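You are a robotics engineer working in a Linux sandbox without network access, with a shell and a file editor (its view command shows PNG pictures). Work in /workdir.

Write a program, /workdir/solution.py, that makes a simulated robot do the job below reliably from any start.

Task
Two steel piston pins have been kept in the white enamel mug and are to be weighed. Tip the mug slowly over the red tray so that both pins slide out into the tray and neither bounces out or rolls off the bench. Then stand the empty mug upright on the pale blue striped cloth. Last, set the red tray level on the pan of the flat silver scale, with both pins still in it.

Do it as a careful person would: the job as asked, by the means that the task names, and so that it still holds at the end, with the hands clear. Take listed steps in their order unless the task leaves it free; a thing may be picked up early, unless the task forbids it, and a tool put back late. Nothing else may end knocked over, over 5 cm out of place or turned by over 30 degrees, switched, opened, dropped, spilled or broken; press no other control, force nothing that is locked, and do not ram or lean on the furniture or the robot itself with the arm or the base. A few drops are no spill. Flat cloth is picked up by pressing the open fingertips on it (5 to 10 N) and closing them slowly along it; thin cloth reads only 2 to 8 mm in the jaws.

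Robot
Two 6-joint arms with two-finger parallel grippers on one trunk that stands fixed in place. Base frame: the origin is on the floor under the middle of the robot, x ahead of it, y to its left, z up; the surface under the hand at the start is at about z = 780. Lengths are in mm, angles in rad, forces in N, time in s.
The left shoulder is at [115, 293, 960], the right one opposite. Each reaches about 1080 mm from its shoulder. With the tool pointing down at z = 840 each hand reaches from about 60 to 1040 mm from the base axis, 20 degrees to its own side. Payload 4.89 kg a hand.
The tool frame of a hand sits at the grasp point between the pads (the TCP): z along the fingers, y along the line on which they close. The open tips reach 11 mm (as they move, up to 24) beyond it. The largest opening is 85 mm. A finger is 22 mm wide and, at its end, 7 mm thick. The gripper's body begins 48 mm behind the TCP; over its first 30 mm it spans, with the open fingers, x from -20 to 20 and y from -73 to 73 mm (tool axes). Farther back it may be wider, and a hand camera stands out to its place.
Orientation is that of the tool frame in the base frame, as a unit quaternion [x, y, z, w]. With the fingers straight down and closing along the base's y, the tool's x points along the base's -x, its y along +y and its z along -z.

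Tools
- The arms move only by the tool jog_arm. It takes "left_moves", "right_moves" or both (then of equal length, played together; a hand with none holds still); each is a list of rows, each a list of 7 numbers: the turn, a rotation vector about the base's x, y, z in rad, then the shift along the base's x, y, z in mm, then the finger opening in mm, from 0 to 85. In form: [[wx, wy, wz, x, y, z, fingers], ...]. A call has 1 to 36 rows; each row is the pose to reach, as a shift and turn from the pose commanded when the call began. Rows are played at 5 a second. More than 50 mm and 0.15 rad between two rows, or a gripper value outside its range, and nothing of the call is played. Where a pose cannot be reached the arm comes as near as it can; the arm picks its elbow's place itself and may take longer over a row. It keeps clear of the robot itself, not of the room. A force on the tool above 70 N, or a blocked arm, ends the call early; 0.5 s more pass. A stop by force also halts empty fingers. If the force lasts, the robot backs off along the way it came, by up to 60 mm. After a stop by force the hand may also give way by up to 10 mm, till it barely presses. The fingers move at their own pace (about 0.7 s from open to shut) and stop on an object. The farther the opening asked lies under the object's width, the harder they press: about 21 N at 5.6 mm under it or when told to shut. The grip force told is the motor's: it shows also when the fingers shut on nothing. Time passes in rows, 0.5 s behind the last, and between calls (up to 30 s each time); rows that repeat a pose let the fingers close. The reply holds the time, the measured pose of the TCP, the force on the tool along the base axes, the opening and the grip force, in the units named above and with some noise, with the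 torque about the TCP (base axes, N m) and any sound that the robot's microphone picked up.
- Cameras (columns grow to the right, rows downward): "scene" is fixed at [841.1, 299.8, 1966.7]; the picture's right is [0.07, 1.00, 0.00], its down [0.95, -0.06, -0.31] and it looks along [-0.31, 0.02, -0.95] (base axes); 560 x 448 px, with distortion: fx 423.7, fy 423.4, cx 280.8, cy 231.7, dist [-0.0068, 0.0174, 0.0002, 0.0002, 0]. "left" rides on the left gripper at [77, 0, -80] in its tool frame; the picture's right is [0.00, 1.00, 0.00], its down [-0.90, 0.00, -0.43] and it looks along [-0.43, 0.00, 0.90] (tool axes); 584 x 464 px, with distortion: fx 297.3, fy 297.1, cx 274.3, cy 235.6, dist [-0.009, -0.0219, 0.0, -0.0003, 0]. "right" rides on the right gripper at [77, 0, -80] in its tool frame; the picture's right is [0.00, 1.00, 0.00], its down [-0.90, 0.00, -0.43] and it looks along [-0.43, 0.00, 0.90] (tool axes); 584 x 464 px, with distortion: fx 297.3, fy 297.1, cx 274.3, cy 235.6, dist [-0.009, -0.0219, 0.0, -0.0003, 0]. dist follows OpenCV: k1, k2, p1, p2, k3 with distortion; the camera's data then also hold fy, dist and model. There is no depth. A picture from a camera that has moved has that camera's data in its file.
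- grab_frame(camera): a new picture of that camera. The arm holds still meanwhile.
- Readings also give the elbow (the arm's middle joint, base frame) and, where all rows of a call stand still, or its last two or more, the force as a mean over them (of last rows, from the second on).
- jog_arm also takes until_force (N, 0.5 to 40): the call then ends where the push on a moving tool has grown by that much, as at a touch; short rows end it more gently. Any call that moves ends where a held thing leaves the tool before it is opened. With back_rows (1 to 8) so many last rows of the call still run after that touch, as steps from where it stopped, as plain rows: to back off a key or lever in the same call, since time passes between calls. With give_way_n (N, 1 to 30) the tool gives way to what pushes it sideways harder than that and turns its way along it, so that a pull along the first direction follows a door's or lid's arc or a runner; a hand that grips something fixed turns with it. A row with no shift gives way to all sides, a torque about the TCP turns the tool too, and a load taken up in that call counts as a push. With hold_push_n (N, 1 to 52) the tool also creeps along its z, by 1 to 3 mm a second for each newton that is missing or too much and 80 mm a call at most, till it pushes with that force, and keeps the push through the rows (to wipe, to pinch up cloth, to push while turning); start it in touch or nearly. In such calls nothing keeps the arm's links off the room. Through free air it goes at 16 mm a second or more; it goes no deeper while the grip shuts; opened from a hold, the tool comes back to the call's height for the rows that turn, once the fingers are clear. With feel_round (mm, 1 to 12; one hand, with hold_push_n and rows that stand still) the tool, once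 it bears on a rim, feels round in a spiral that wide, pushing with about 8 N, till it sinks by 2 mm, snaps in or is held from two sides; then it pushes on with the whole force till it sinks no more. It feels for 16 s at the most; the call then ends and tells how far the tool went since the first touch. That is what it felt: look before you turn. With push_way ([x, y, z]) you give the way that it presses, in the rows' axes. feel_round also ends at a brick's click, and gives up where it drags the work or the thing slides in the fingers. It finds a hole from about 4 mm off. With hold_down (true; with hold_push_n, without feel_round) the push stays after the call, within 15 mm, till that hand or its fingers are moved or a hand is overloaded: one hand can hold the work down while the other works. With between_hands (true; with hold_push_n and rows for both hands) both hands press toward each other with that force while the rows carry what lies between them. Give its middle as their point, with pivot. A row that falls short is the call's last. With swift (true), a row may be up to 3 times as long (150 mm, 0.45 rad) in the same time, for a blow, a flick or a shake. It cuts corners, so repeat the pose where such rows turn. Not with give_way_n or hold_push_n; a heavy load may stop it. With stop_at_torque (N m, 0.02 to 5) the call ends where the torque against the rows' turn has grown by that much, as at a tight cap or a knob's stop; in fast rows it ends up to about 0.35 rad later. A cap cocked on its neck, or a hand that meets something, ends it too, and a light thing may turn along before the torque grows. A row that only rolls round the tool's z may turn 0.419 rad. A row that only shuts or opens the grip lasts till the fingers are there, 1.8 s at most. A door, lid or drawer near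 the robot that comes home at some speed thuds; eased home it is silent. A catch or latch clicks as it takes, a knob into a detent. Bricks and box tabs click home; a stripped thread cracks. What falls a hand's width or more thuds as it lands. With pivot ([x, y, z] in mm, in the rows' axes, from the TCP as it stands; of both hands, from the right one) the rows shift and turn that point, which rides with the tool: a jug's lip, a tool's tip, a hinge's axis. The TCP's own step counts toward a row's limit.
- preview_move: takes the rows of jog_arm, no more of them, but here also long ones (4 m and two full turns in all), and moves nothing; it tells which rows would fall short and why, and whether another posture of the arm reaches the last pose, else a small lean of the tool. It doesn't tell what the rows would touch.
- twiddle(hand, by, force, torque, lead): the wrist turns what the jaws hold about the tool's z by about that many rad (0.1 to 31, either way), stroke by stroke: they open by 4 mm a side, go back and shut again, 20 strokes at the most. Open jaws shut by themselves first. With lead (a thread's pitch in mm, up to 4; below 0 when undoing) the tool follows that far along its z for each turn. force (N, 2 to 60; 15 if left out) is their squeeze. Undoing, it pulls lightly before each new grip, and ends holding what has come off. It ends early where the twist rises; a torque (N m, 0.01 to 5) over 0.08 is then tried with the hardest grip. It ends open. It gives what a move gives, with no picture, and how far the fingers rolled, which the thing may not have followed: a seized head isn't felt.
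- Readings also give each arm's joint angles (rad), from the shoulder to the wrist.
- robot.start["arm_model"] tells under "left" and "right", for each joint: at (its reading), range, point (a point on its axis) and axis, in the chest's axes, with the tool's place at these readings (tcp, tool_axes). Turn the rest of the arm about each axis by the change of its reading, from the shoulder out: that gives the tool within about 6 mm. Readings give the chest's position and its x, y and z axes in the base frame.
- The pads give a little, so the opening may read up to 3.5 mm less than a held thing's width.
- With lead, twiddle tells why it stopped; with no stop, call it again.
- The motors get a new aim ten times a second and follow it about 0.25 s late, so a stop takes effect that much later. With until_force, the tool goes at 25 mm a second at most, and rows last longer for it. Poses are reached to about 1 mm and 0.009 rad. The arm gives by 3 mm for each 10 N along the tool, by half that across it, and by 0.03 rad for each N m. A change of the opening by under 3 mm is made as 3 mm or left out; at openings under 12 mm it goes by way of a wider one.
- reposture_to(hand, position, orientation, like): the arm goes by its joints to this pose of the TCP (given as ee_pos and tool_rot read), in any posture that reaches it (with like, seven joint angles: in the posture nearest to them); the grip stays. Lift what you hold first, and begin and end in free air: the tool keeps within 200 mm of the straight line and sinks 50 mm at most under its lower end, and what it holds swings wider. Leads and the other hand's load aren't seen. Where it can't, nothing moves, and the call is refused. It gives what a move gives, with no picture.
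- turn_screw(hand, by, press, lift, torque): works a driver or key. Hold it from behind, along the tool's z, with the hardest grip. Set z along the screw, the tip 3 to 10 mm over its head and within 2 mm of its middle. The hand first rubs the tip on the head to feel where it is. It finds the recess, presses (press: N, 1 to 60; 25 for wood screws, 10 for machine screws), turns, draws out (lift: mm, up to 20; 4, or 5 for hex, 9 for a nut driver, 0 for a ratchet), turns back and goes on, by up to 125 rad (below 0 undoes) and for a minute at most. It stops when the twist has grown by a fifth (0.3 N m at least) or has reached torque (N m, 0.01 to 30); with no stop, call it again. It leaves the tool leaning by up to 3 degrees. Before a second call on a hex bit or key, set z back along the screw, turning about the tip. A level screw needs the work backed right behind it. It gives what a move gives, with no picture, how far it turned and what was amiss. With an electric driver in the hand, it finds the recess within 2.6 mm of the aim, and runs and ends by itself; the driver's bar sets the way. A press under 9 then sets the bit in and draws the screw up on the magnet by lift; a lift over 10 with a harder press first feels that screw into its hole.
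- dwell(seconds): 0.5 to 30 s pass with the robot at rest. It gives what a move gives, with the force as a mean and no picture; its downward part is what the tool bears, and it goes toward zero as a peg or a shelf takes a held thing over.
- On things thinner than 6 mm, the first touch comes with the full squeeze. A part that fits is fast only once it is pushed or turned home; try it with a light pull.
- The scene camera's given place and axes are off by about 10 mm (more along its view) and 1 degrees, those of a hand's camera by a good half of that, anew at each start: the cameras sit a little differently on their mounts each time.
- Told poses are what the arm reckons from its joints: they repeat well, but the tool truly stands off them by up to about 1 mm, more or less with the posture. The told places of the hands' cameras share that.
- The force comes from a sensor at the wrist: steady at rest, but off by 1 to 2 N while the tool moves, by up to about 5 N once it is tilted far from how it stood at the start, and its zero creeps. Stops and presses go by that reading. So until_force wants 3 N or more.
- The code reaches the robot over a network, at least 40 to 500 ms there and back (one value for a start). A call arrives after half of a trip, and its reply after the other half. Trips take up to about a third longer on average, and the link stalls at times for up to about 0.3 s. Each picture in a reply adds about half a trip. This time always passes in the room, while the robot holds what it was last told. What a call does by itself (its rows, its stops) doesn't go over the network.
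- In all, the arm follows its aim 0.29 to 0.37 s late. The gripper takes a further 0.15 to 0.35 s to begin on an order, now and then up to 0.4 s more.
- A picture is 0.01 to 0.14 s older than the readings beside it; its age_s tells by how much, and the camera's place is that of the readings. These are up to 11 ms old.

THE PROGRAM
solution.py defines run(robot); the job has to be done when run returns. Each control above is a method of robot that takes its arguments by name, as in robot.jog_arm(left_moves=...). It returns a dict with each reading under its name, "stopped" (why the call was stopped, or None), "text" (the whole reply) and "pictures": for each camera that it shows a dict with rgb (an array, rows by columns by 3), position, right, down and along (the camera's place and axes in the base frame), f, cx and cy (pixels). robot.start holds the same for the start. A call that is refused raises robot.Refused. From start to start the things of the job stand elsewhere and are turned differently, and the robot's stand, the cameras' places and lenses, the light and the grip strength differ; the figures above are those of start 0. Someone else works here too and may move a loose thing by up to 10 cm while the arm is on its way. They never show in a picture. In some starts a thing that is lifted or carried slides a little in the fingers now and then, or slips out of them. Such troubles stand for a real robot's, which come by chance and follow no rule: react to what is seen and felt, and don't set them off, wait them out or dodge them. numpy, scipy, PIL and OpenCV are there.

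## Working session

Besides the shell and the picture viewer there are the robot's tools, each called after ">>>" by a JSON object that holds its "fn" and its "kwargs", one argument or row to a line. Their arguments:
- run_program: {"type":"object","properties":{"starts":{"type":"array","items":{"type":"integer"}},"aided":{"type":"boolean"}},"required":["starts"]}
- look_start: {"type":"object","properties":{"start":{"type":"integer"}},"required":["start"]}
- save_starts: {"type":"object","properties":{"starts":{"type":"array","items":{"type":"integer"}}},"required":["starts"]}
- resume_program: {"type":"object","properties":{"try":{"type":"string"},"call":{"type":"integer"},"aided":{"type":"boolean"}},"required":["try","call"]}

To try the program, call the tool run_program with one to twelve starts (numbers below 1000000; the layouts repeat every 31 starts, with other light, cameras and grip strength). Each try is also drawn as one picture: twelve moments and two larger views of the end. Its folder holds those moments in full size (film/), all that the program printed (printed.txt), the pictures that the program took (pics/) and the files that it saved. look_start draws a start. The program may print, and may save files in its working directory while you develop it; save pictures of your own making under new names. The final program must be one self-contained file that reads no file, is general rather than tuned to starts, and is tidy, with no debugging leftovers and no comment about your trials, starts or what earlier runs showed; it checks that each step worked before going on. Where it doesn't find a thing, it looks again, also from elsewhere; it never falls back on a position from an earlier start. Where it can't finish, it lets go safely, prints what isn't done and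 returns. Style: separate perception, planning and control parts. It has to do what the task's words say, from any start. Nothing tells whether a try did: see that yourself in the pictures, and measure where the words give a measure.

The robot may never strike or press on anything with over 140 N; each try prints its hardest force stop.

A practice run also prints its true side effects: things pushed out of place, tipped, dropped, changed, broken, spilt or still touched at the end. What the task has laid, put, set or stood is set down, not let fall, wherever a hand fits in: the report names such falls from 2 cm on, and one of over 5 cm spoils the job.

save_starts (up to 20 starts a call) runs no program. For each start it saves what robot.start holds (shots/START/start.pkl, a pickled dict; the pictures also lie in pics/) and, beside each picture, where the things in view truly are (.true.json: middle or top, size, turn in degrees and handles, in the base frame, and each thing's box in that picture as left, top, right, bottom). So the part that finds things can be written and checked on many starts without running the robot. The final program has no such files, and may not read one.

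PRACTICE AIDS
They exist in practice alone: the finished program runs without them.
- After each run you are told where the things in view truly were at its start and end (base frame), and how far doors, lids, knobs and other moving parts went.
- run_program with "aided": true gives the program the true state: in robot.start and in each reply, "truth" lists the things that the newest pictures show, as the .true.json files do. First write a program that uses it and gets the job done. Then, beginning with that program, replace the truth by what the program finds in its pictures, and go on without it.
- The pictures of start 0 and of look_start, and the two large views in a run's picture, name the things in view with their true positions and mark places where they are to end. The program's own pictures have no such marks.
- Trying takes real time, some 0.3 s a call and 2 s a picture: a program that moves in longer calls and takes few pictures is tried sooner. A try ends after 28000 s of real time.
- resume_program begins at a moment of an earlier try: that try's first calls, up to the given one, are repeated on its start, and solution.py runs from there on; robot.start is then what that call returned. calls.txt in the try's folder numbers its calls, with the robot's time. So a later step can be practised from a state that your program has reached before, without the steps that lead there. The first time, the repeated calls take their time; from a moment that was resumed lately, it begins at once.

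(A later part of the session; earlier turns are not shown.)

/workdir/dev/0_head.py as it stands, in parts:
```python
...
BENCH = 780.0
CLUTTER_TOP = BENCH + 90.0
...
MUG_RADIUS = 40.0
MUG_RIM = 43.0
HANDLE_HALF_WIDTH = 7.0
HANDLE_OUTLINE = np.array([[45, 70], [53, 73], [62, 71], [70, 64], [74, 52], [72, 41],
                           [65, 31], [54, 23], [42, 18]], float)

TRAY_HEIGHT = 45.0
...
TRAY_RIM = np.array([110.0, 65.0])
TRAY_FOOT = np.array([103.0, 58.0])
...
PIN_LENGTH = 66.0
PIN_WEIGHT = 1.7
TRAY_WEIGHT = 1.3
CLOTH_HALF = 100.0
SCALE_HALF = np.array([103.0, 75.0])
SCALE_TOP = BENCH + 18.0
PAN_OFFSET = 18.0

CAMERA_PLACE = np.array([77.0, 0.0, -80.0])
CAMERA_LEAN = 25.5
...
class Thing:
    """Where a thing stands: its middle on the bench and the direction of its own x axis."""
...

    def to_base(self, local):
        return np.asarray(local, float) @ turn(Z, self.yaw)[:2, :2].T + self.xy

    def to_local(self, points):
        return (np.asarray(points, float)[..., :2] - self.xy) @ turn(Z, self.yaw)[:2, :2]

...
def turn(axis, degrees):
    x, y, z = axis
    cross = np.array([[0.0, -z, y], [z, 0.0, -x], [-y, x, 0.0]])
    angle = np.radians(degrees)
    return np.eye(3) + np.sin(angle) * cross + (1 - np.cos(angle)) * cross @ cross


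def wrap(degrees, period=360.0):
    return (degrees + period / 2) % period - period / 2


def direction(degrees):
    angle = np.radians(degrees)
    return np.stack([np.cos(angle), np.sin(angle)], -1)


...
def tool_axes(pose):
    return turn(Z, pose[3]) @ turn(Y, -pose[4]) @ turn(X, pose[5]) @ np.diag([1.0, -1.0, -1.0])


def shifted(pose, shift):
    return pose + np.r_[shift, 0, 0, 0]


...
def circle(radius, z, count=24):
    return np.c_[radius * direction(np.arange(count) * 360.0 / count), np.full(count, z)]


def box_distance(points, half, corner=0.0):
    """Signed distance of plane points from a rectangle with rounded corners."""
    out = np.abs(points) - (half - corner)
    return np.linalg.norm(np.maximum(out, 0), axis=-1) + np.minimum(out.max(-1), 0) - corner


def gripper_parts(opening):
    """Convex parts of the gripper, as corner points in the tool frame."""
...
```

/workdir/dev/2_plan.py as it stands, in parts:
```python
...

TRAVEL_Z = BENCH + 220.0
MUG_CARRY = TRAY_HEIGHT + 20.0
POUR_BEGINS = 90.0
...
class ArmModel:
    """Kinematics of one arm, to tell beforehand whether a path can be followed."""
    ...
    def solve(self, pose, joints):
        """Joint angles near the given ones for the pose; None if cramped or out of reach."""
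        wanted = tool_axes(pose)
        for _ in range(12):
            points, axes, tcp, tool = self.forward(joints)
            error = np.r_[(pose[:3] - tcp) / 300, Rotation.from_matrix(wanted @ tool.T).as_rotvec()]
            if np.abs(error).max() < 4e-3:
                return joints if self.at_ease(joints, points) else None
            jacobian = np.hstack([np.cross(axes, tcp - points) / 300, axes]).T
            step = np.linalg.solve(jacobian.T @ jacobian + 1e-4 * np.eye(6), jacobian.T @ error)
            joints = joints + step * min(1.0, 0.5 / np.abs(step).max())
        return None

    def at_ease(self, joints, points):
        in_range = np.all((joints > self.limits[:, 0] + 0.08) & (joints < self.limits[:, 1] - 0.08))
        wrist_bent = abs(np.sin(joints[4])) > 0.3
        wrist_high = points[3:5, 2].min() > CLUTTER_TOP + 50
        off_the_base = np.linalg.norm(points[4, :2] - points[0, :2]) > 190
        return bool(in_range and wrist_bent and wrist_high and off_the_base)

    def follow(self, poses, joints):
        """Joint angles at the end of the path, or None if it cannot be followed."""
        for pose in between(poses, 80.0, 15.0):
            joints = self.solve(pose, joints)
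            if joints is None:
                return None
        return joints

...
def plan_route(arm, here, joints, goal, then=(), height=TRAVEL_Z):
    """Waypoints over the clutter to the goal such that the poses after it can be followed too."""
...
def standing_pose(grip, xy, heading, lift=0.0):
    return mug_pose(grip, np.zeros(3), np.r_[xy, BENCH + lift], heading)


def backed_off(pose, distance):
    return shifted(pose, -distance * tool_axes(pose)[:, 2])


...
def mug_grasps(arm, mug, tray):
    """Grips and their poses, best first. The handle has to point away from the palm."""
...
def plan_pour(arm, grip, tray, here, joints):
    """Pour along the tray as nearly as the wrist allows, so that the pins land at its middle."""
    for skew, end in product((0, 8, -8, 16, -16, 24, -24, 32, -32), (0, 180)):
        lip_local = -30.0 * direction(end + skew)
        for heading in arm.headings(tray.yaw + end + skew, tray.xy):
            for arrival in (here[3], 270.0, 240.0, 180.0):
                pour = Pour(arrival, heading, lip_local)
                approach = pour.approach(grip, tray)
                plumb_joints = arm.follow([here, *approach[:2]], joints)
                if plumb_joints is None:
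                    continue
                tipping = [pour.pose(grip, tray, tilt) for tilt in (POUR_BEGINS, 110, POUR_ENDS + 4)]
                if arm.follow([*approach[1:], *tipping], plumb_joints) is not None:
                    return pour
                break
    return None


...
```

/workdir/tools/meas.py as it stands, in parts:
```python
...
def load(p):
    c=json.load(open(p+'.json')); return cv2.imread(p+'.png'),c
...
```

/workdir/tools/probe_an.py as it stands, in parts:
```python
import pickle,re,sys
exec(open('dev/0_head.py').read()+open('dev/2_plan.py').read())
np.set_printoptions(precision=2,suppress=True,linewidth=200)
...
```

View /workdir/view/a.png

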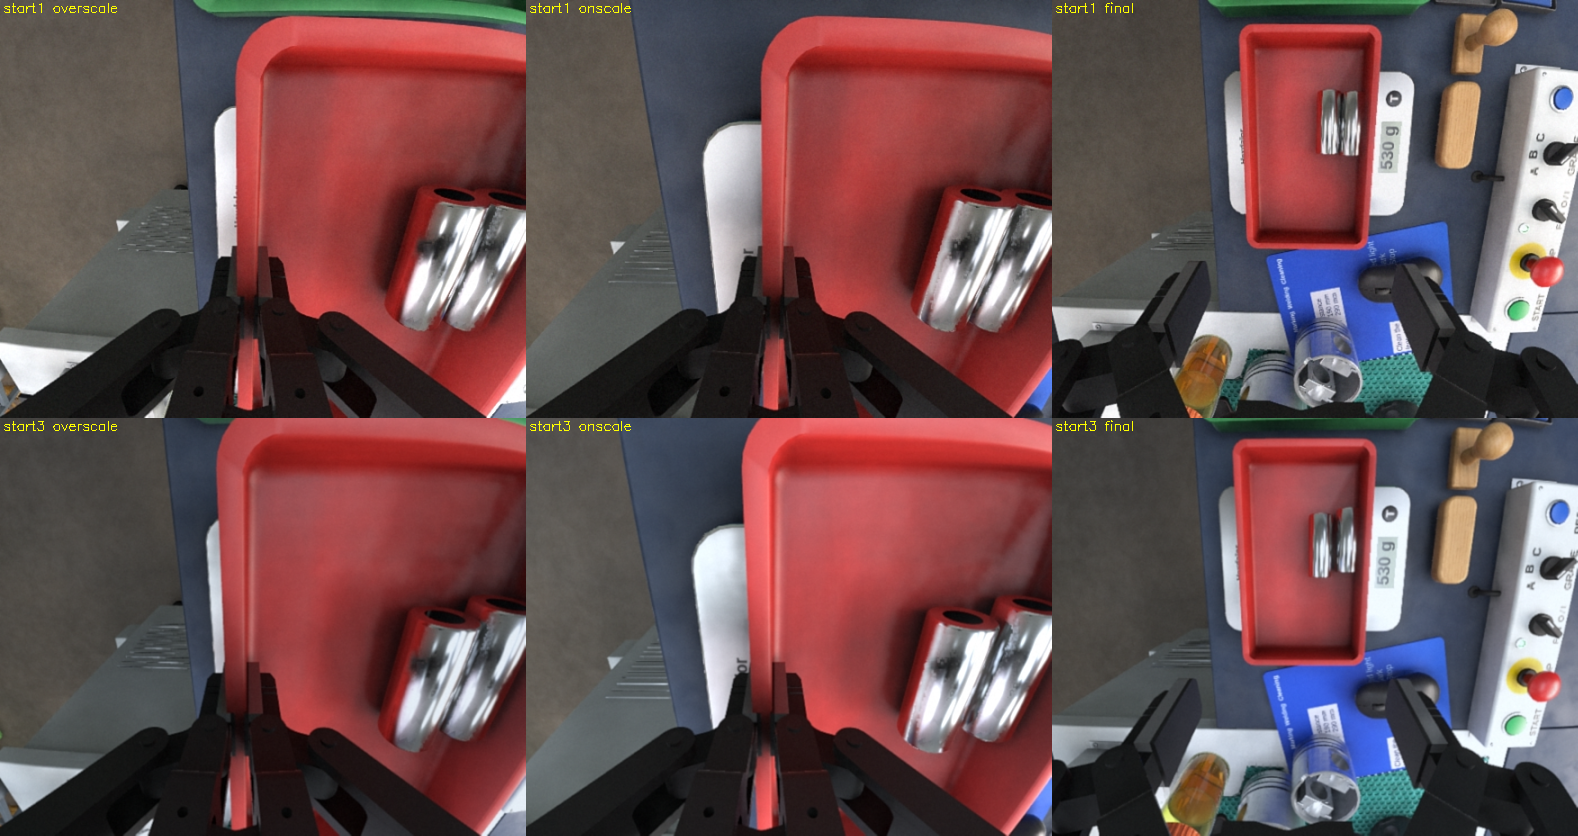

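```bash
cd /workdir; python - <<'EOF'
s=open('dev/2_plan.py').read()
old=s[s.index("    def at_ease"):s.index("    def follow")]
new='''    def at_ease(self, joints, points, tcp):
        hand = np.linspace(points[5], tcp, 5)
        return bool(np.all((joints > self.limits[:, 0] + 0.04) & (joints < self.limits[:, 1] - 0.04))
                    and joints[2] < ELBOW_MOST
                    and abs(np.sin(joints[4])) > 0.2
                    and points[3:5, 2].min() > CLUTTER_TOP + 40
                    and np.linalg.norm(hand - points[1], axis=1).min() > 165
                    and np.linalg.norm(hand[:, :2] - points[0, :2], axis=1).min() > 215)

'''
s=s.replace(old,new).replace("self.at_ease(joints, points)","self.at_ease(joints, points, tcp)").replace("TRAVEL_Z = BENCH + 220.0\n","ELBOW_MOST = 2.735\nTRAVEL_Z = BENCH + 220.0\n")
s=s.replace("(0, 8, -8, 16, -16, 24, -24, 32, -32)","(0, 8, -8, 16, -16, 24, -24, 32, -32,40,-40,50,-50,60,-60,75,-75,90)")
open('dev/2_plan.py','w').write(s)
EOF
cat > tools/feas.py <<'EOF'
import pickle,re,sys,time
exec(open('dev/0_head.py').read()+open('dev/2_plan.py').read())
np.set_printoptions(precision=2,suppress=True,linewidth=200)
st=pickle.load(open('shots/0/start.pkl','rb'))
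arm=ArmModel(st,'left')
q0=np.array(st['left_joint angles'])[arm.used]; p0=np.r_[st['left_ee_pos'],180,0,0]
for mxy in ((340,240),(340,390),(390,340),(290,300),(260,340),(440,300)):
    mug=Thing(np.array(mxy,float),-90); far=Thing(np.array([400,800.]))
    for grip,pose in mug_grasps(arm,mug,far):
        r=plan_route(arm,p0,q0,backed_off(pose,80),then=[pose],height=BENCH+170)
        if r: break
    else: print(mxy,'none'); continue
    q=arm.follow([p0,*r,pose],q0); print(mxy,grip.pitch,grip.handle,q)
    c=standing_pose(grip,mug.xy+[23,-242],pose[3]); print('  cloth',[ (h,arm.follow([pose,shifted(pose,Z*80),standing_pose(grip,mug.xy+[23,-242],h,80),standing_pose(grip,mug.xy+[23,-242],h)],q)) for h in (270,255,240)])
mug=Thing(np.array([340,340.]),-90)
grip,pose=next(mug_grasps(arm,mug,far)); r=plan_route(arm,p0,q0,backed_off(pose,80),then=[pose],height=BENCH+170)
here=shifted(pose,Z*80); q=arm.follow([p0,*r,pose,here],q0)
for xy in ((300,500),(356,488),(300,560),(420,520),(330,650),(440,650),(300,820),(450,800)):
    o=[];t=time.time()
    for yaw in range(0,180,15):
        p=plan_pour(arm,grip,Thing(np.array(xy,float),yaw),here,q)
        o.append('   --   ' if p is None else '%3d/%3d '%(wrap(p.heading-yaw,180),p.heading))
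    print(xy,''.join(o),round((time.time()-t)/12,1))
EOF
python tools/feas.py
```

```text
(340, 240) 68 0 [-0.66  0.18  2.65  1.84  0.75  0.45]
  cloth [(270, None), (255, array([0.18, 0.53, 2.41, 2.73, 0.39, 1.35])), (240, array([0.2 , 0.49, 2.19, 2.02, 0.49, 0.85]))]
(340, 390) 68 0 [-1.02  0.27  2.45  1.59  1.06  0.23]
  cloth [(270, array([-0.31,  0.29,  2.66,  2.31,  0.49,  0.86])), (255, array([-0.24,  0.32,  2.45,  1.9 ,  0.62,  0.6 ])), (240, array([-0.15,  0.4 ,  2.26,  1.66,  0.76,  0.44]))]
(390, 340) 68 0 [-0.8   0.3   2.42  1.66  0.87  0.35]
  cloth [(270, array([-0.12,  0.47,  2.54,  2.73,  0.4 ,  1.26])), (255, array([-0.08,  0.42,  2.32,  2.05,  0.51,  0.81])), (240, array([-0.02,  0.49,  2.11,  1.69,  0.66,  0.55]))]
(290, 300) 68 36 [-0.55  0.31  2.37  1.52  1.21  0.15]
  cloth [(270, None), (255, array([0.02, 0.37, 2.58, 2.42, 0.45, 0.99])), (240, array([0.08, 0.38, 2.36, 1.92, 0.58, 0.67]))]
(260, 340) 68 36 [-0.7   0.28  2.42  1.52  1.34  0.09]
  cloth [(270, None), (255, None), (240, None)]
(440, 300) 68 0 [-0.63  0.36  2.35  1.74  0.72  0.48]
  cloth [(270, array([-0.  ,  0.61,  2.38,  2.98,  0.38,  1.56])), (255, array([0.01, 0.52, 2.18, 2.16, 0.45, 0.98])), (240, array([0.06, 0.58, 1.95, 1.69, 0.6 , 0.64]))]
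(300, 500) -40/320 -50/325  75/285  32/ 77  24/ 84   8/ 83   0/ 90   0/105   0/300   0/315  -8/322 -24/321  0.8
(356, 488)   0/360   0/375 -16/374  24/ 69   8/ 68   0/ 75   0/ 90   0/105   0/120   0/135   0/330   0/345  0.2
(300, 560)   0/360 -16/359 -32/358  40/ 85  24/ 84  16/ 91   0/ 90   0/105   0/120   0/135   0/330   0/345  0.4
(420, 520)   0/360   0/375 -16/374  16/ 61   0/ 60   0/ 75   0/ 90   0/105   0/120   0/135   0/330   0/345  0.1
(330, 650)   0/360   0/375   0/390  -8/397 -24/396  16/ 91   0/ 90   0/105   0/120   0/135   0/150   0/165  0.2
(440, 650)   0/360   0/375   0/210   0/225   0/240   0/ 75   0/ 90   0/105   0/120   0/135   0/150   0/165  0.1
(300, 820)   0/360   0/375   0/390   0/405   0/240   0/255   0/270   0/105   0/120   0/135   0/150   0/165  0.1
(450, 800)   0/360   0/375   0/390   0/225   0/240   0/255   0/ 90   0/105   0/120   0/135   0/150   0/165  0.1
```

```bash
cd /workdir; python - <<'EOF'
s=open('dev/0_head.py').read()
s=s.replace("SCALE_HALF = np.array([103.0, 75.0])","SCALE_HALF = np.array([110.0, 85.0])").replace("PIN_WEIGHT = 1.7","PIN_WEIGHT = 2.0")
s=s.replace("MUG_RIM = 43.0\n","MUG_RIM = 43.0\nRIM_INSIDE = 40.0\nRIM_LEVEL = 78.5\n").replace("PAN_OFFSET = 18.0\n","PAN_OFFSET = 18.0\nTARE_BUTTON = np.array([-86.0, -55.0])\n")
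s=s.replace('''def box_distance(''','''def rounded_box(half, corner, z):
    """Points round a rectangle with rounded corners."""
    ends = np.array([[1, 1], [-1, 1], [-1, -1], [1, -1], [1, 1]]) * half
    square = np.vstack([np.linspace(a, b, 20, endpoint=False) for a, b in zip(ends, ends[1:])])
    core = np.clip(square, corner - half, half - corner)
    outward = (square - core) / np.linalg.norm(square - core, axis=1)[:, None]
    return np.c_[core + corner * outward, np.full(len(core), z)]


def box_distance(''')
s=s.replace('''    def to_base(self, local):
        return np.asarray(local, float) @ turn(Z, self.yaw)[:2, :2].T + self.xy
''','''    def to_base(self, local):
        points = np.array(local, float)
        points[..., :2] = points[..., :2] @ turn(Z, self.yaw)[:2, :2].T + self.xy
        return points
''')
s=s.replace('''def shifted(pose''','''def from_tool(points, pose):
    return points @ tool_axes(pose).T + pose[:3]


def shifted(pose''')
open('dev/0_head.py','w').write(s)
EOF
cat > dev/1_see.py <<'EOF'


# ======================================================================================
# Perception
# ======================================================================================

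WORKSPACE = np.array([[140.0, -260.0], [1060.0, 1100.0]])
MOUNT_SPREAD = np.array([5.0, 5.0, 5.0, 0.6, 0.6, 0.6])


class Camera:
    """Place and lens of a camera. The mount error is a shift and a turn in its own axes."""

    def __init__(self, picture, mount):
        told = Rotation.from_matrix(np.array([picture[k] for k in ("right", "down", "along")]).T)
        self.position = picture["position"] + told.apply(mount[:3])
        self.axes = (told * Rotation.from_rotvec(np.radians(mount[3:]))).as_matrix()
        self.focal = np.array([picture["f"], picture.get("fy", picture["f"])])
        self.centre = np.array([picture["cx"], picture["cy"]])
        self.dist = picture.get("dist", np.zeros(5))

    def project(self, points):
        local = (points - self.position) @ self.axes
        x, y = np.moveaxis(local[..., :2] / np.maximum(local[..., 2:], 1.0), -1, 0)
        k1, k2, p1, p2, k3 = self.dist
        r2 = np.minimum(x * x + y * y, 1.9)
        radial = 1 + r2 * (k1 + r2 * (k2 + r2 * k3))
        bent = [x * radial + 2 * p1 * x * y + p2 * (r2 + 2 * x * x),
                y * radial + 2 * p2 * x * y + p1 * (r2 + 2 * y * y)]
        return np.stack(bent, -1) * self.focal + self.centre


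class View(Camera):
    """A picture, split into lightness and redness, and where the given convex parts hide it."""

    def __init__(self, picture, mount=np.zeros(6), blockers=()):
        super().__init__(picture, mount)
        self.picture = picture
        self.rgb = cv2.GaussianBlur(np.asarray(picture["rgb"], np.float32), (0, 0), 0.7)
        red, green, blue = np.moveaxis(self.rgb, -1, 0)
        self.light = (red + green) / 2 + 8
        self.red = np.maximum(red - np.maximum(green, blue), 0)
        self.red_share = self.red / (red + 15)
        free = np.full(red.shape, 255, np.uint8)
        for part in blockers:
            ahead = part[(part - self.position) @ self.axes[:, 2] > 5]
            cv2.fillConvexPoly(free, cv2.convexHull(self.project(ahead).astype(np.int32)), 0)
        self.free = cv2.erode(free, np.ones((7, 7)), borderValue=0).astype(np.float32) / 255

    def at(self, channel, points):
        return sample(channel, self.project(points))

    def sees(self, points):
        return self.at(self.free, points) > 0.9


class TopView:
    """A view redrawn as from straight above, true to scale at one height, in a thing's frame."""

    def __init__(self, view, z, bounds=WORKSPACE, step=2.0, frame=Thing(np.zeros(2))):
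        self.view, self.step, self.origin = view, step, bounds[0]
        xs, ys = np.meshgrid(*(np.arange(a, b + step / 2, step) for a, b in bounds.T))
        self.grid = np.stack([xs, ys], -1)
        self.pixels = view.project(frame.to_base(np.dstack([xs, ys, np.full_like(xs, z)])))
        self.seen = self.draw(view.free) > 0.9

    def draw(self, channel):
        return sample(channel, self.pixels)

    def disc(self, outer, inner=-1.0):
        count = int(outer / self.step)
        radius = np.hypot(*np.mgrid[-count:count + 1, -count:count + 1]) * self.step
        return ((radius <= outer) & (radius > inner)).astype(np.uint8)

    def rectangles(self, mask, half, slack):
        """Solid patches of the mask that have about the given size, the long side along x."""
        mask = cv2.morphologyEx((mask & self.seen).astype(np.uint8), cv2.MORPH_CLOSE, self.disc(4))
        outlines = cv2.findContours(mask, cv2.RETR_EXTERNAL, cv2.CHAIN_APPROX_SIMPLE)[0]
        mask = cv2.morphologyEx(cv2.drawContours(mask, outlines, -1, 1, -1), cv2.MORPH_OPEN, self.disc(16))
        for outline in cv2.findContours(mask, cv2.RETR_EXTERNAL, cv2.CHAIN_APPROX_SIMPLE)[0]:
            middle, size, angle = cv2.minAreaRect(outline)
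            solid = cv2.contourArea(outline) > 0.75 * size[0] * size[1]
            if solid and np.abs(np.sort(size)[::-1] * self.step / 2 - half).max() < slack:
                yield Thing(self.origin + np.array(middle) * self.step, angle + 90 * (size[1] > size[0]))


def sample(channel, pixels):
    maps = np.atleast_2d(pixels).astype(np.float32)
    values = cv2.remap(channel, maps.reshape(len(maps), -1, 2), None, cv2.INTER_LINEAR)
    return values.reshape(pixels.shape[:-1] + channel.shape[2:])


@dataclass
class Sighting:
    """A model's outline laid on the edges in a picture."""
    picture: dict
    outline: callable
    values: np.ndarray
    chosen: tuple = ()
    edges: np.ndarray = None
    normals: np.ndarray = None
    visible: float = 0.0
    match: float = 0.0

    def misfit(self, camera, values):
        return np.sum((camera.project(self.outline(values)[self.chosen]) - self.edges) * self.normals, 1)

    def thing(self):
        return Thing(self.values[:2].copy(), self.values[2] if len(self.values) > 2 else 0.0)


def fit_outline(view, channel, outline, guess, reaches, least_fall=6.0):
    """Move a model until its outline lies where the channel falls off outward.

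    outline(values) gives closed curves, one above the other; the outermost in the picture counts.
    """
    fit = Sighting(view.picture, outline, np.array(guess, float))
    for reach in reaches:
        curves = view.project(outline(fit.values))
        normals = (np.roll(curves[0], -1, 0) - np.roll(curves[0], 1, 0))[:, ::-1] * [1, -1]
        normals /= np.linalg.norm(normals, axis=1)[:, None] + 1e-9
        normals *= np.sign(np.sum(normals * (curves[0] - curves[0].mean(0))))
        index = np.arange(len(normals))
        layer = np.sum(curves * normals, -1).argmax(0)
        steps = np.arange(-reach - 1, reach + 1.1, 0.25)
        lines = curves[layer, index][:, None] + steps[:, None] * normals[:, None]
        profile = sample(channel, lines)
        fall = profile[:, :-8] - profile[:, 8:]
        visible = sample(view.free, lines).min(1) > 0.9
        good = visible & (fall.max(1) > least_fall)
        if good.sum() < 10:
            return Sighting(view.picture, outline, np.array(guess, float))
        fit.chosen, fit.normals = (layer[good], index[good]), normals[good]
        fit.edges = lines[index, fall.argmax(1) + 4][good]
        start = fit.values
        fit.values = least_squares(lambda v: np.r_[fit.misfit(view, v), 0.02 * (v - start)], start,
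                                   loss="cauchy", f_scale=max(reach / 4, 0.7), x_scale=1.0).x
    fit.visible = visible.mean()
    fit.match = np.sum(np.abs(fit.misfit(view, fit.values)) < 1.5) / visible.sum()
    return fit


def calibrate(groups, mount):
    """The mount error with which each group of sightings shows its thing in one place."""
    sizes = np.cumsum([6] + [len(group[0].values) for group in groups])

    def misfit(values):
        parts = np.split(values, sizes[:-1])
        return np.concatenate([parts[0] / MOUNT_SPREAD] + [
            0.5 * sighting.misfit(Camera(sighting.picture, parts[0]), place)
            for group, place in zip(groups, parts[1:]) for sighting in group])

    start = np.concatenate([mount] + [group[-1].values for group in groups])
    return least_squares(misfit, start, loss="soft_l1", f_scale=0.5).x[:6]


def mug_outline(values):
    return (circle(RIM_INSIDE, BENCH + RIM_LEVEL, 60) + np.r_[values[:2], 0])[None]


def tray_outline(surface):
    curves = np.array([rounded_box(TRAY_RIM, 14, surface + TRAY_HEIGHT),
                       rounded_box(TRAY_RIM, 14, surface + TRAY_HEIGHT - 4),
                       rounded_box(TRAY_FOOT, 8, surface + 1)])
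    return lambda values: Thing(values[:2], values[2]).to_base(curves)


def scale_outline(values):
    return Thing(values[:2], values[2]).to_base(rounded_box(SCALE_HALF, 18, SCALE_TOP))[None]


def handle_direction(view, xy):
    """The direction in which a bright strap stands out from the mug, and how clearly."""
    across = np.array([-14, -11, -5, -2.5, 0, 2.5, 5, 11, 14])
    weights = np.where(np.abs(across) < HANDLE_HALF_WIDTH, 1 / 5, -1 / 4)
    strap = np.array([[[r, y, BENCH + z] for y in across] for r, z in HANDLE_OUTLINE[1:4]])
    yaws = np.arange(-180, 180, 1.5)
    points = np.array([Thing(xy, yaw).to_base(strap) for yaw in yaws])
    contrast = (np.log(view.at(view.light, points) + 1) @ weights).mean(1) * view.sees(points).all((1, 2))
    return yaws[contrast.argmax()], contrast.max()


def mug_candidates(view, count=8):
    """Places where a bright ring of the mug's size stands against a darker ground."""
    top = TopView(view, BENCH + RIM_LEVEL)
    light = np.log(top.draw(view.light) + 1)
    inner, outer = top.disc(39, 33).astype(np.float32), top.disc(49, 42).astype(np.float32)
    response = cv2.filter2D(light, -1, inner / inner.sum()) - cv2.filter2D(light, -1, outer / outer.sum())
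    response *= cv2.erode(top.seen.astype(np.uint8), top.disc(46))
    peaks = (response == cv2.dilate(response, top.disc(30))) & (response > 0.1)
    return top.grid[peaks][np.argsort(-response[peaks])[:count]]
EOF
cat > tools/load.py <<'EOF'
import pickle,glob,json,sys,time
exec(open('dev/0_head.py').read()+open('dev/1_see.py').read()+open('dev/2_plan.py').read())
np.set_printoptions(precision=1,suppress=True,linewidth=220)
def blockers(e):
    if e['cam']=='scene' or e.get('pose') is None: return []
    return [from_tool(p,e['pose']) for p in gripper_parts(e['opening'])]
def shots():
    for s in range(20):
        st=pickle.load(open(f'shots/{s}/start.pkl','rb')); k={}
        for f in glob.glob(f'shots/{s}/pics/*.true.json'):
            d=json.load(open(f)); d=d if isinstance(d,list) else d['things']
            for t in d: k[t['name']]=t
        for cam in ('scene','left'):
            pose=None if cam=='scene' else np.r_[st['left_ee_pos'],180,0,0]
            yield dict(run='s%d'%s,tag='start',cam=cam,pic=st['pictures'][cam],known=k,pose=pose,opening=85)
def logs(pat='runs/008*'):
    for d in sorted(glob.glob(pat)):
        for e in pickle.load(open(d+'/log.pkl','rb')):
            e['run']=d.split('_start')[-1]; yield e
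def true_mug(e):
    t=e['known']['enamel mug']; return Thing(np.array(t['centre'][:2])-15.3*direction(t['yaw']),t['yaw'])
def true_tray(e):
    t=e['known'].get('red reject tray'); return t and Thing(np.array(t['centre'][:2]),t['yaw'])
EOF
cat > tools/t_mug.py <<'EOF'
exec(open('tools/load.py').read())
tags=('start','over','scene','tray','cal1','cal2','cal3','cal4','mugtop','pregrasp')
T=[];F=[]
for e in list(shots())+[e for e in logs() if e['tag'] in tags]:
    v=View(e['pic'],blockers=blockers(e)); m=true_mug(e); found=False
    for xy in mug_candidates(v):
        f=fit_outline(v,v.light,mug_outline,xy,(4,2)); yaw,c=handle_direction(v,f.values)
        ring=Thing(f.values).to_base(circle(58,BENCH+40,36)); rgb=v.at(v.rgb,ring); 
        row=(e['run'],e['tag'],e['cam'],round(f.match,2),round(c,2),yaw,(f.values-m.xy).round(1))
        if np.linalg.norm(f.values-m.xy)<40: T.append(row); found=True
        else: F.append(row)
    if not found: print('miss',e['run'],e['tag'],e['cam'],v.sees(np.r_[m.xy,860][None]))
print(len(T),len(F))
for r in sorted(T,key=lambda r:r[3]*r[4])[:25]: print(*r)
print('false')
for r in sorted(F,key=lambda r:-r[3]*r[4])[:10]: print(*r)
EOF
time python tools/t_mug.py
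```

```text
miss s0 start scene [ True]
miss s1 start scene [ True]
miss s2 start scene [ True]
miss s3 start scene [ True]
miss s3 start left [ True]
miss s4 start scene [ True]
miss s5 start scene [ True]
miss s6 start scene [ True]
miss s6 start left [ True]
miss s7 start scene [ True]
miss s8 start scene [ True]
miss s9 start scene [ True]
miss s10 start scene [ True]
miss s11 start scene [ True]
miss s12 start scene [ True]
miss s13 start scene [ True]
miss s14 start scene [ True]
miss s15 start scene [ True]
miss s16 start scene [ True]
miss s17 start scene [ True]
miss s18 start scene [ True]
miss s19 start scene [ True]
miss 1 scene scene [ True]
miss 1 tray left [False]
miss 12 over left [ True]
miss 12 scene scene [ True]
miss 15 over left [ True]
miss 15 scene scene [ True]
miss 2 scene scene [ True]
miss 2 tray left [False]
miss 3 start left [ True]
miss 3 scene scene [ True]
miss 3 tray left [False]
miss 6 start left [ True]
miss 6 scene scene [ True]
miss 6 tray left [False]
69 729
2 pregrasp left 0.23 0.37 -123.0 [ -2.5 -37. ]
s7 start left 0.48 0.19 100.5 [ -4.5 -16.1]
3 pregrasp left 0.25 0.37 -124.5 [ -6.9 -37.5]
1 pregrasp left 0.27 0.37 -124.5 [ -5.9 -33.7]
s12 start left 0.5 0.22 -52.5 [-3.5 26.4]
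12 start left 0.5 0.22 -52.5 [-3.5 26.4]
15 tray left 0.45 0.27 -115.5 [-2.5 29.7]
12 tray left 0.58 0.21 63.0 [-0.5 -1.6]
6 over left 0.63 0.2 -67.5 [-8.2 14.8]
15 pregrasp left 0.45 0.31 -63.0 [-2.8  1.2]
2 pregrasp left 0.4 0.37 -129.0 [1.3 0.7]
6 pregrasp left 0.38 0.39 -43.5 [  8.9 -12.5]
s15 start left 0.48 0.4 -87.0 [-3.6 18.6]
15 start left 0.48 0.4 -87.0 [-3.6 18.6]
2 cal4 left 0.62 0.35 -88.5 [ 2.1 -0.3]
12 pregrasp left 0.92 0.24 -112.5 [1.9 6. ]
3 pregrasp left 0.77 0.35 -129.0 [ 1.5 -0.6]
2 cal1 left 0.5 0.61 -91.5 [-2.3 -2.8]
1 pregrasp left 0.82 0.38 -129.0 [-0.2  3. ]
s10 start left 0.42 0.75 -88.5 [ 5.3 -1.8]
s9 start left 0.55 0.6 -94.5 [-4.7 -0.1]
15 mugtop left 0.32 1.04 -93.0 [-0.1  0.5]
15 cal4 left 0.47 0.71 -88.5 [-5.  -0.3]
6 cal4 left 0.47 0.71 -88.5 [  2.9 -13. ]
15 tray left 0.43 0.78 -88.5 [ 0.9 -3.4]
false
s12 start left 0.52 0.97 -60.0 [171.5 113.8]
12 start left 0.52 0.97 -60.0 [171.5 113.8]
15 cal2 left 0.58 0.84 52.5 [167.  -63.2]
12 cal2 left 0.47 1.02 46.5 [158.4 -65. ]
s2 start left 0.93 0.5 22.5 [301.5 604.8]
2 start left 0.93 0.5 22.5 [301.5 604.8]
6 cal2 left 0.48 0.95 49.5 [163.8 -77.4]
12 cal4 left 0.42 1.03 -48.0 [160.4  56.6]
12 cal3 left 0.43 1.0 46.5 [158.8 -64.8]
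6 cal3 left 0.5 0.86 49.5 [164.9 -75.6]
real	0m47.088s
user	0m45.049s
sys	0m2.274s
```

```bash
cd /workdir; cat > tools/v_mug.py <<'EOF'
exec(open('tools/load.py').read())
tags=('start','over','scene','tray','cal1','cal2','cal4','mugtop','pregrasp')
ims=[]
for e in [e for e in logs() if e['tag'] in tags]:
    v=View(e['pic'],blockers=blockers(e)); m=true_mug(e)
    t=TopView(v,BENCH+RIM_LEVEL,np.array([m.xy-85,m.xy+85]),1.0)
    i=t.draw(v.rgb)[...,::-1].astype(np.uint8).copy(); cv2.putText(i,e['run']+e['tag'],(2,10),0,0.35,(0,255,255)); ims.append(i)
cv2.imwrite('view/a.png',np.vstack([np.hstack(ims[k:k+9]) for k in range(0,54,9)]))
EOF
python tools/v_mug.py
```

```text
(no output)
```

View /workdir/view/a.png

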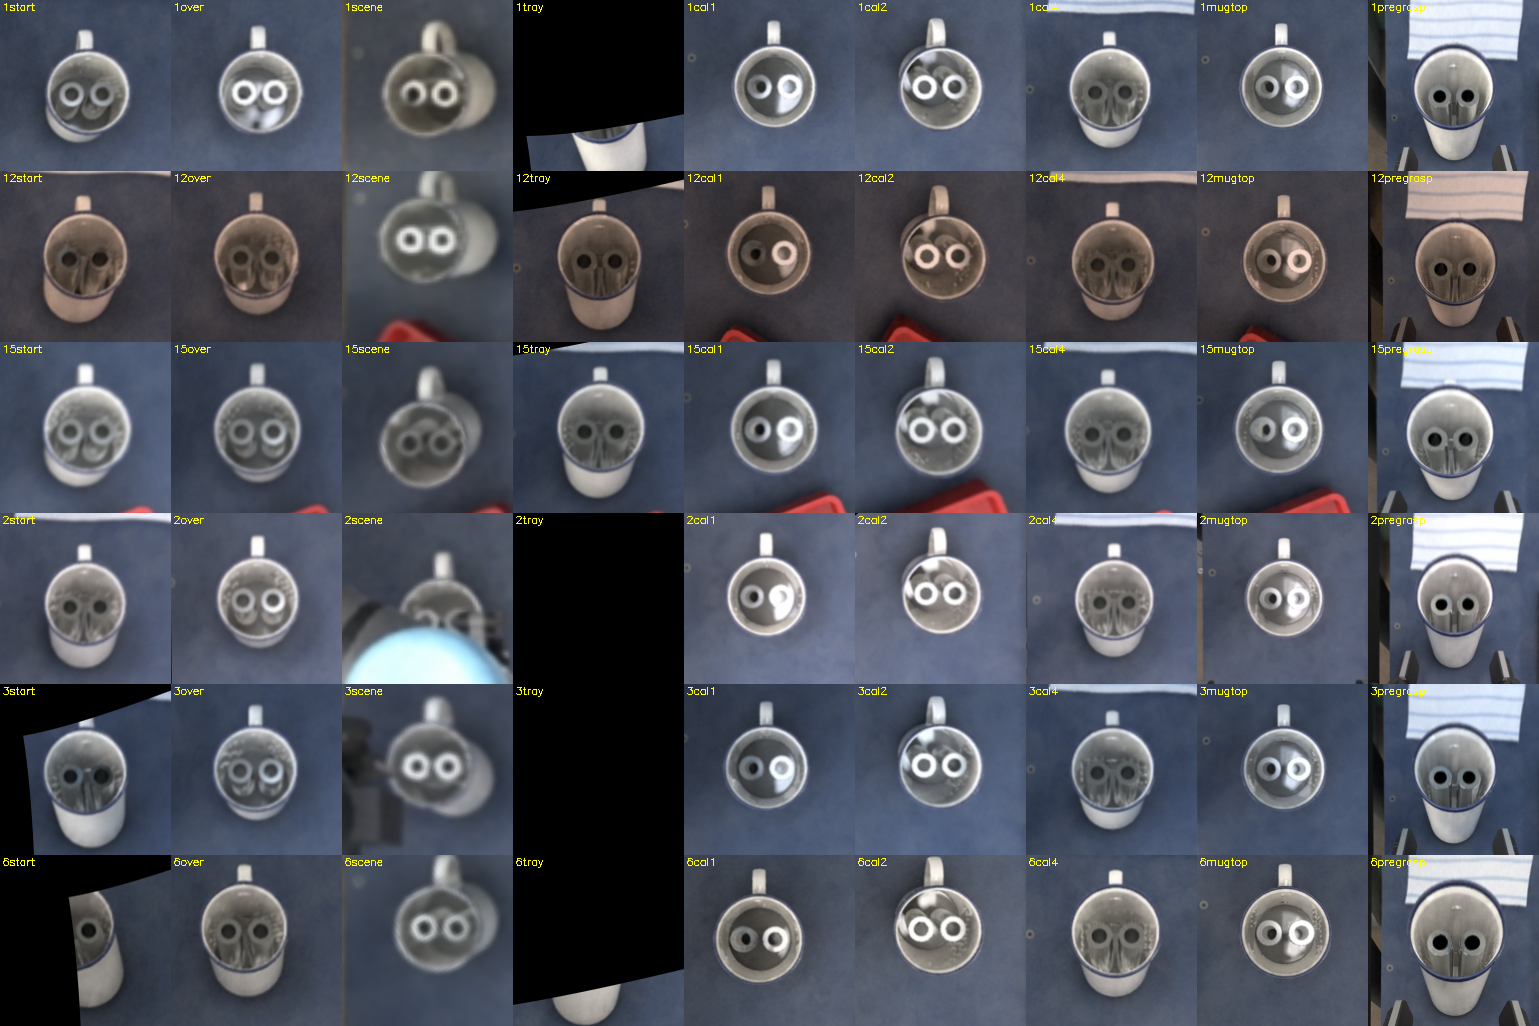

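```bash
cd /workdir; python - <<'EOF'
s=open('dev/1_see.py').read()
s=s.replace("MOUNT_SPREAD = np.array([5.0, 5.0, 5.0, 0.6, 0.6, 0.6])","MOUNT_SPREAD = np.array([5.0, 5.0, 12.0, 0.6, 0.6, 0.6])")
s=s.replace('''        self.red = np''','''        self.pale = np.log(self.light) + 2 * np.clip(np.log((red + 8) / (blue + 8)), -0.8, 0.4)
        self.red = np''')
s=s[:s.index("def mug_candidates")]+'''def mug_candidates(view, count=5):
    """Places where a pale disc of the mug's size stands on plain ground, with how clearly."""
    top = TopView(view, BENCH + RIM_LEVEL, step=3.0)
    pale, seen = top.draw(view.pale), top.seen.astype(np.float32)

    def mean(image, outer, inner):
        ring = top.disc(outer, inner).astype(np.float32)
        return cv2.filter2D(image * seen, -1, ring) / (cv2.filter2D(seen, -1, ring) + 1)

    response = mean(pale, 38, 22) - mean(pale, 58, 46)
    response *= cv2.erode(top.seen.astype(np.uint8), top.disc(36))
    peaks = (response == cv2.dilate(response, top.disc(40))) & (response > 0.1)
    scored = []
    for xy in top.grid[peaks]:
        away = xy - view.position[:2]
        slanted = np.linalg.norm(away) > 0.15 * (view.position[2] - BENCH)
        around = np.vstack([circle(radius, BENCH + RIM_LEVEL, 36) for radius in (56, 64)])
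        around = around[~(slanted & (around[:, :2] @ away < -20 * np.linalg.norm(away)))] + np.r_[xy, 0]
        around = around[view.sees(around)]
        if len(around) > 15:
            inside = np.vstack([circle(radius, BENCH + RIM_LEVEL, 36) for radius in (24, 32)]) + np.r_[xy, 0]
            ground = np.log(view.at(view.rgb, around) + 8)
            unrest = np.percentile(np.linalg.norm(ground - np.median(ground, 0), axis=1), 65)
            step = np.percentile(view.at(view.pale, inside), 15) - np.median(view.at(view.pale, around))
            scored.append((step / (unrest + 0.1), xy))
    return sorted(scored, key=lambda entry: -entry[0])[:count]
'''
open('dev/1_see.py','w').write(s)
EOF
cat > tools/t_mug.py <<'EOF'
exec(open('tools/load.py').read())
tags=('start','over','scene','tray','cal1','cal2','cal3','cal4','mugtop','pregrasp','scale')
T=[];F=[]
for e in list(shots())+[e for e in logs() if e['tag'] in tags]:
    v=View(e['pic'],blockers=blockers(e)); m=true_mug(e); found=False
    for k,(sc,xy) in enumerate(mug_candidates(v)):
        row=(e['run'],e['tag'],e['cam'],k,round(sc,2),(xy-m.xy).round(0))
        if np.linalg.norm(xy-m.xy)<45: T.append(row); found=True
        else: F.append(row)
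    if not found and v.sees(np.r_[m.xy,860][None]): print('miss',e['run'],e['tag'],e['cam'])
print(len(T),len(F),np.percentile([r[4] for r in T],[10,50,90]),np.percentile([np.linalg.norm(r[5]) for r in T],[50,90,100]))
for r in sorted(T,key=lambda r:r[4])[:14]: print(*r)
print('false')
for r in sorted(F,key=lambda r:-r[4])[:10]: print(*r)
EOF
time python tools/t_mug.py
```

```text
miss s0 start scene
miss s1 start scene
miss s2 start scene
miss s2 start left
miss s3 start scene
miss s4 start scene
miss s5 start scene
miss s6 start left
miss s9 start scene
miss s10 start scene
miss s11 start scene
miss s12 start scene
miss s13 start scene
miss s13 start left
miss s14 start scene
miss s15 start scene
miss s16 start scene
miss s18 start scene
miss s19 start scene
miss 1 scene scene
miss 12 scene scene
miss 15 scene scene
miss 2 start left
miss 2 over left
miss 2 scene scene
miss 2 pregrasp left
miss 3 scene scene
miss 3 pregrasp left
miss 6 start left
miss 6 scene scene
miss 6 pregrasp left
68 461 [1.7 3.7 5. ] [ 6.1 15.9 32.2]
15 pregrasp left 2 0.86 [-2.  9.]
15 cal3 left 4 1.33 [1. 3.]
15 cal2 left 4 1.34 [1. 3.]
1 cal1 left 3 1.37 [ 5. -2.]
s10 start left 3 1.55 [4. 4.]
6 cal1 left 4 1.59 [-11.   1.]
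3 cal1 left 3 1.6 [-5. -3.]
2 cal1 left 3 1.69 [-5. -3.]
15 mugtop left 0 2.03 [-5.  6.]
15 cal1 left 2 2.07 [ 4. -0.]
12 pregrasp left 1 2.1 [ 4. 14.]
1 pregrasp left 3 2.13 [-1. 19.]
3 mugtop left 0 2.33 [ 1. -3.]
12 cal1 left 2 2.66 [-2. -7.]
false
1 pregrasp left 0 12.4 [ 389. -416.]
3 scene scene 0 9.46 [202. -60.]
s17 start left 0 8.99 [-41. 129.]
s0 start scene 0 8.87 [194. -69.]
s0 start scene 1 8.8 [-25. 453.]
3 tray left 0 8.78 [ 25. 453.]
6 scene scene 0 8.76 [532.  16.]
s3 start scene 0 8.72 [202. -60.]
s16 start scene 0 8.51 [544.  13.]
s6 start scene 0 8.45 [532.  16.]
real	0m15.337s
user	0m14.267s
sys	0m1.438s
```

```bash
cd /workdir; cat > tools/t_col.py <<'EOF'
exec(open('tools/load.py').read())
for e in list(shots()):
    v=View(e['pic'],blockers=blockers(e)); m=true_mug(e)
    P=np.c_[m.xy+[[-20,-110],[100,-60],[110,0],[90,60],[-90,0],[-90,-80],[0,95],[70,-100]],np.full(8,780)]
    P=P[v.sees(P)]
    if len(P)<2: continue
    b=v.at(v.rgb,P)
    px=v.rgb[v.free>0.9]; lo=px.min(1); ok=px.max(1)<250; w=px[ok&(lo>np.percentile(lo[ok],96))].mean(0)
    c=np.log(b+8); c-=c[:,1:2]; cw=np.log(w+8); cw-=cw[1]
    print(e['run'],e['cam'][0],np.median(b,0).round(),w.round(),((np.median(c,0)-cw)[[0,2]]*100).round(),(np.ptp(c,axis=0)[[0,2]]*100).round(),round(b[:,1].max()/b[:,1].min(),1))
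EOF
python tools/t_col.py
```

```text
s0 s [ 83. 100. 128.] [203. 219. 234.] [-9. 17.] [9. 9.] 1.3
s0 l [ 77.  92. 121.] [241. 241. 238.] [-16.  25.] [4. 6.] 1.3
s1 s [78. 84. 96.] [245. 239. 225.] [-9. 17.] [4. 4.] 1.4
s1 l [67. 77. 96.] [238. 239. 242.] [-12.  20.] [4. 5.] 1.5
s2 s [76. 81. 96.] [230. 231. 234.] [-7. 15.] [5. 5.] 1.5
s2 l [ 83.  92. 115.] [226. 227. 235.] [-8. 17.] [3. 4.] 1.5
s3 s [66. 74. 92.] [216. 222. 229.] [-9. 18.] [2. 4.] 1.5
s3 l [ 64.  77. 104.] [214. 221. 229.] [-14.  24.] [2. 3.] 1.3
s4 s [ 84.  93. 108.] [221. 226. 228.] [-8. 14.] [12. 25.] 1.6
s4 l [ 87. 101. 123.] [225. 233. 237.] [-10.  16.] [3. 4.] 1.4
s5 s [72. 74. 84.] [236. 233. 229.] [-5. 13.] [6. 3.] 1.8
s5 l [67. 74. 86.] [229. 231. 229.] [-7. 16.] [4. 4.] 1.6
s6 s [ 75.  84. 102.] [211. 219. 227.] [-8. 15.] [3. 3.] 1.2
s6 l [58. 63. 78.] [238. 236. 232.] [-10.  19.] [3. 4.] 1.1
s7 s [77. 78. 86.] [235. 228. 223.] [-5. 11.] [14. 23.] 1.1
s7 l [ 88.  93. 109.] [230. 226. 223.] [-8. 17.] [16. 23.] 2.4
s8 s [78. 81. 94.] [227. 227. 226.] [-3. 14.] [3. 1.] 1.6
s8 l [ 72.  83. 102.] [245. 247. 247.] [-11.  18.] [25. 14.] 1.7
s9 s [67. 73. 87.] [236. 235. 234.] [-9. 16.] [2. 5.] 1.4
s9 l [ 77.  88. 107.] [230. 229. 230.] [-11.  20.] [7. 2.] 1.4
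s10 s [72. 80. 93.] [228. 229. 226.] [-8. 14.] [3. 5.] 1.6
s10 l [69. 74. 89.] [247. 239. 235.] [-9. 18.] [4. 3.] 1.7
s11 s [76. 74. 81.] [242. 223. 223.] [-5.  7.] [2. 7.] 1.5
s11 l [ 85.  88. 101.] [245. 240. 240.] [-5. 13.] [4. 2.] 1.4
s12 s [ 85.  92. 103.] [222. 226. 225.] [-5. 11.] [ 9. 13.] 3.0
s12 l [69. 62. 71.] [237. 207. 194.] [-11.  16.] [100.  21.] 1.2
s13 s [72. 69. 75.] [242. 231. 225.] [-3. 11.] [70. 12.] 2.2
s13 l [78. 81. 93.] [227. 225. 222.] [-7. 14.] [104.  24.] 1.4
s14 s [75. 81. 96.] [234. 228. 230.] [-10.  14.] [4. 4.] 1.6
s14 l [ 85.  94. 116.] [225. 225. 226.] [-9. 18.] [5. 3.] 1.4
s15 s [71. 79. 94.] [236. 237. 235.] [-8. 18.] [4. 4.] 1.6
s15 l [ 79.  89. 113.] [218. 225. 234.] [-10.  19.] [55.  9.] 1.5
s16 s [77. 85. 99.] [229. 230. 229.] [-8. 15.] [4. 2.] 1.6
s16 l [ 78.  91. 110.] [237. 236. 235.] [-12.  18.] [6. 3.] 1.6
s17 s [74. 84. 99.] [236. 242. 243.] [-9. 17.] [10. 16.] 2.8
s17 l [ 72.  85. 108.] [212. 221. 228.] [-11.  18.] [4. 4.] 1.6
s18 s [ 85.  92. 110.] [238. 237. 237.] [-9. 14.] [2. 7.] 1.4
s18 l [ 82.  93. 110.] [226. 228. 230.] [-11.  16.] [4. 3.] 1.5
s19 s [ 80.  85. 100.] [237. 234. 233.] [-6. 16.] [2. 4.] 1.5
s19 l [ 82.  88. 107.] [233. 229. 231.] [-8. 17.] [3. 5.] 1.4
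```

```bash
cd /workdir; python - <<'EOF'
s=open('dev/1_see.py').read()
s=s.replace('''        self.pale = np.log(self.light) + 2 * np.clip(np.log((red + 8) / (blue + 8)), -0.8, 0.4)
''','')
s=s.replace('''        free = np.full''','''        warmth = np.log((np.minimum(red, 1.25 * green) + 8) / (blue + 8))
        self.pale = np.log(green + 8) + 3 * np.clip(warmth, -0.6, 0.3) - 4 * np.maximum(self.red_share - 0.25, 0)
        free = np.full''')
s=s[:s.index("            inside = np.vstack([circle(radius, BENCH + RIM_LEVEL, 36) for radius in (24")]+'''            inside = np.vstack([circle(radius, BENCH + RIM_LEVEL, 36) for radius in (22, 30)]) + np.r_[xy, 0]
            low, middle, high = np.percentile(view.at(view.pale, around), (30, 50, 80))
            step = np.percentile(view.at(view.pale, inside), 15) - high
            scored.append((step / (high - low + 0.3), xy))
    return sorted(scored, key=lambda entry: -entry[0])[:count]
'''
open('dev/1_see.py','w').write(s)
EOF
time python tools/t_mug.py
```

```text
miss s0 start scene
miss s1 start scene
miss s3 start scene
miss s4 start scene
miss s5 start scene
miss s6 start left
miss s12 start scene
miss s13 start scene
miss s18 start scene
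miss 1 scene scene
miss 1 pregrasp left
miss 12 scene scene
miss 2 scene scene
miss 2 pregrasp left
miss 3 scene scene
miss 3 pregrasp left
miss 6 start left
miss 6 pregrasp left
81 448 [1.4 2.  2.4] [ 7.1 22.5 32.2]
12 pregrasp left 3 -0.28 [ 1. 14.]
15 pregrasp left 3 -0.16 [-2.  9.]
3 cal1 left 1 1.02 [-5. -3.]
s19 start scene 4 1.16 [ -4. -23.]
15 cal1 left 2 1.24 [ 4. -0.]
1 cal1 left 1 1.27 [ 5. -2.]
s15 start scene 3 1.34 [-8. 21.]
12 cal1 left 1 1.34 [-2. -7.]
15 cal2 left 0 1.36 [1. 9.]
6 cal1 left 2 1.39 [-11.   1.]
15 cal3 left 0 1.43 [1. 9.]
s12 start left 0 1.46 [ 1. -7.]
s16 start scene 4 1.46 [ 25. -20.]
12 start left 0 1.46 [ 1. -7.]
false
s15 start scene 0 4.74 [ 214. -393.]
s0 start scene 0 4.42 [ 218. -396.]
15 scene scene 0 4.29 [ 214. -393.]
1 scene scene 0 4.25 [ 230. -386.]
3 scene scene 0 4.23 [ 232. -384.]
6 scene scene 0 4.23 [ 238. -416.]
s6 start scene 0 4.17 [ 238. -416.]
s16 start scene 0 4.17 [ 247. -425.]
s9 start scene 0 3.95 [ 200. -396.]
s11 start scene 0 3.95 [ 212. -419.]
real	0m15.920s
user	0m15.050s
sys	0m1.330s
```

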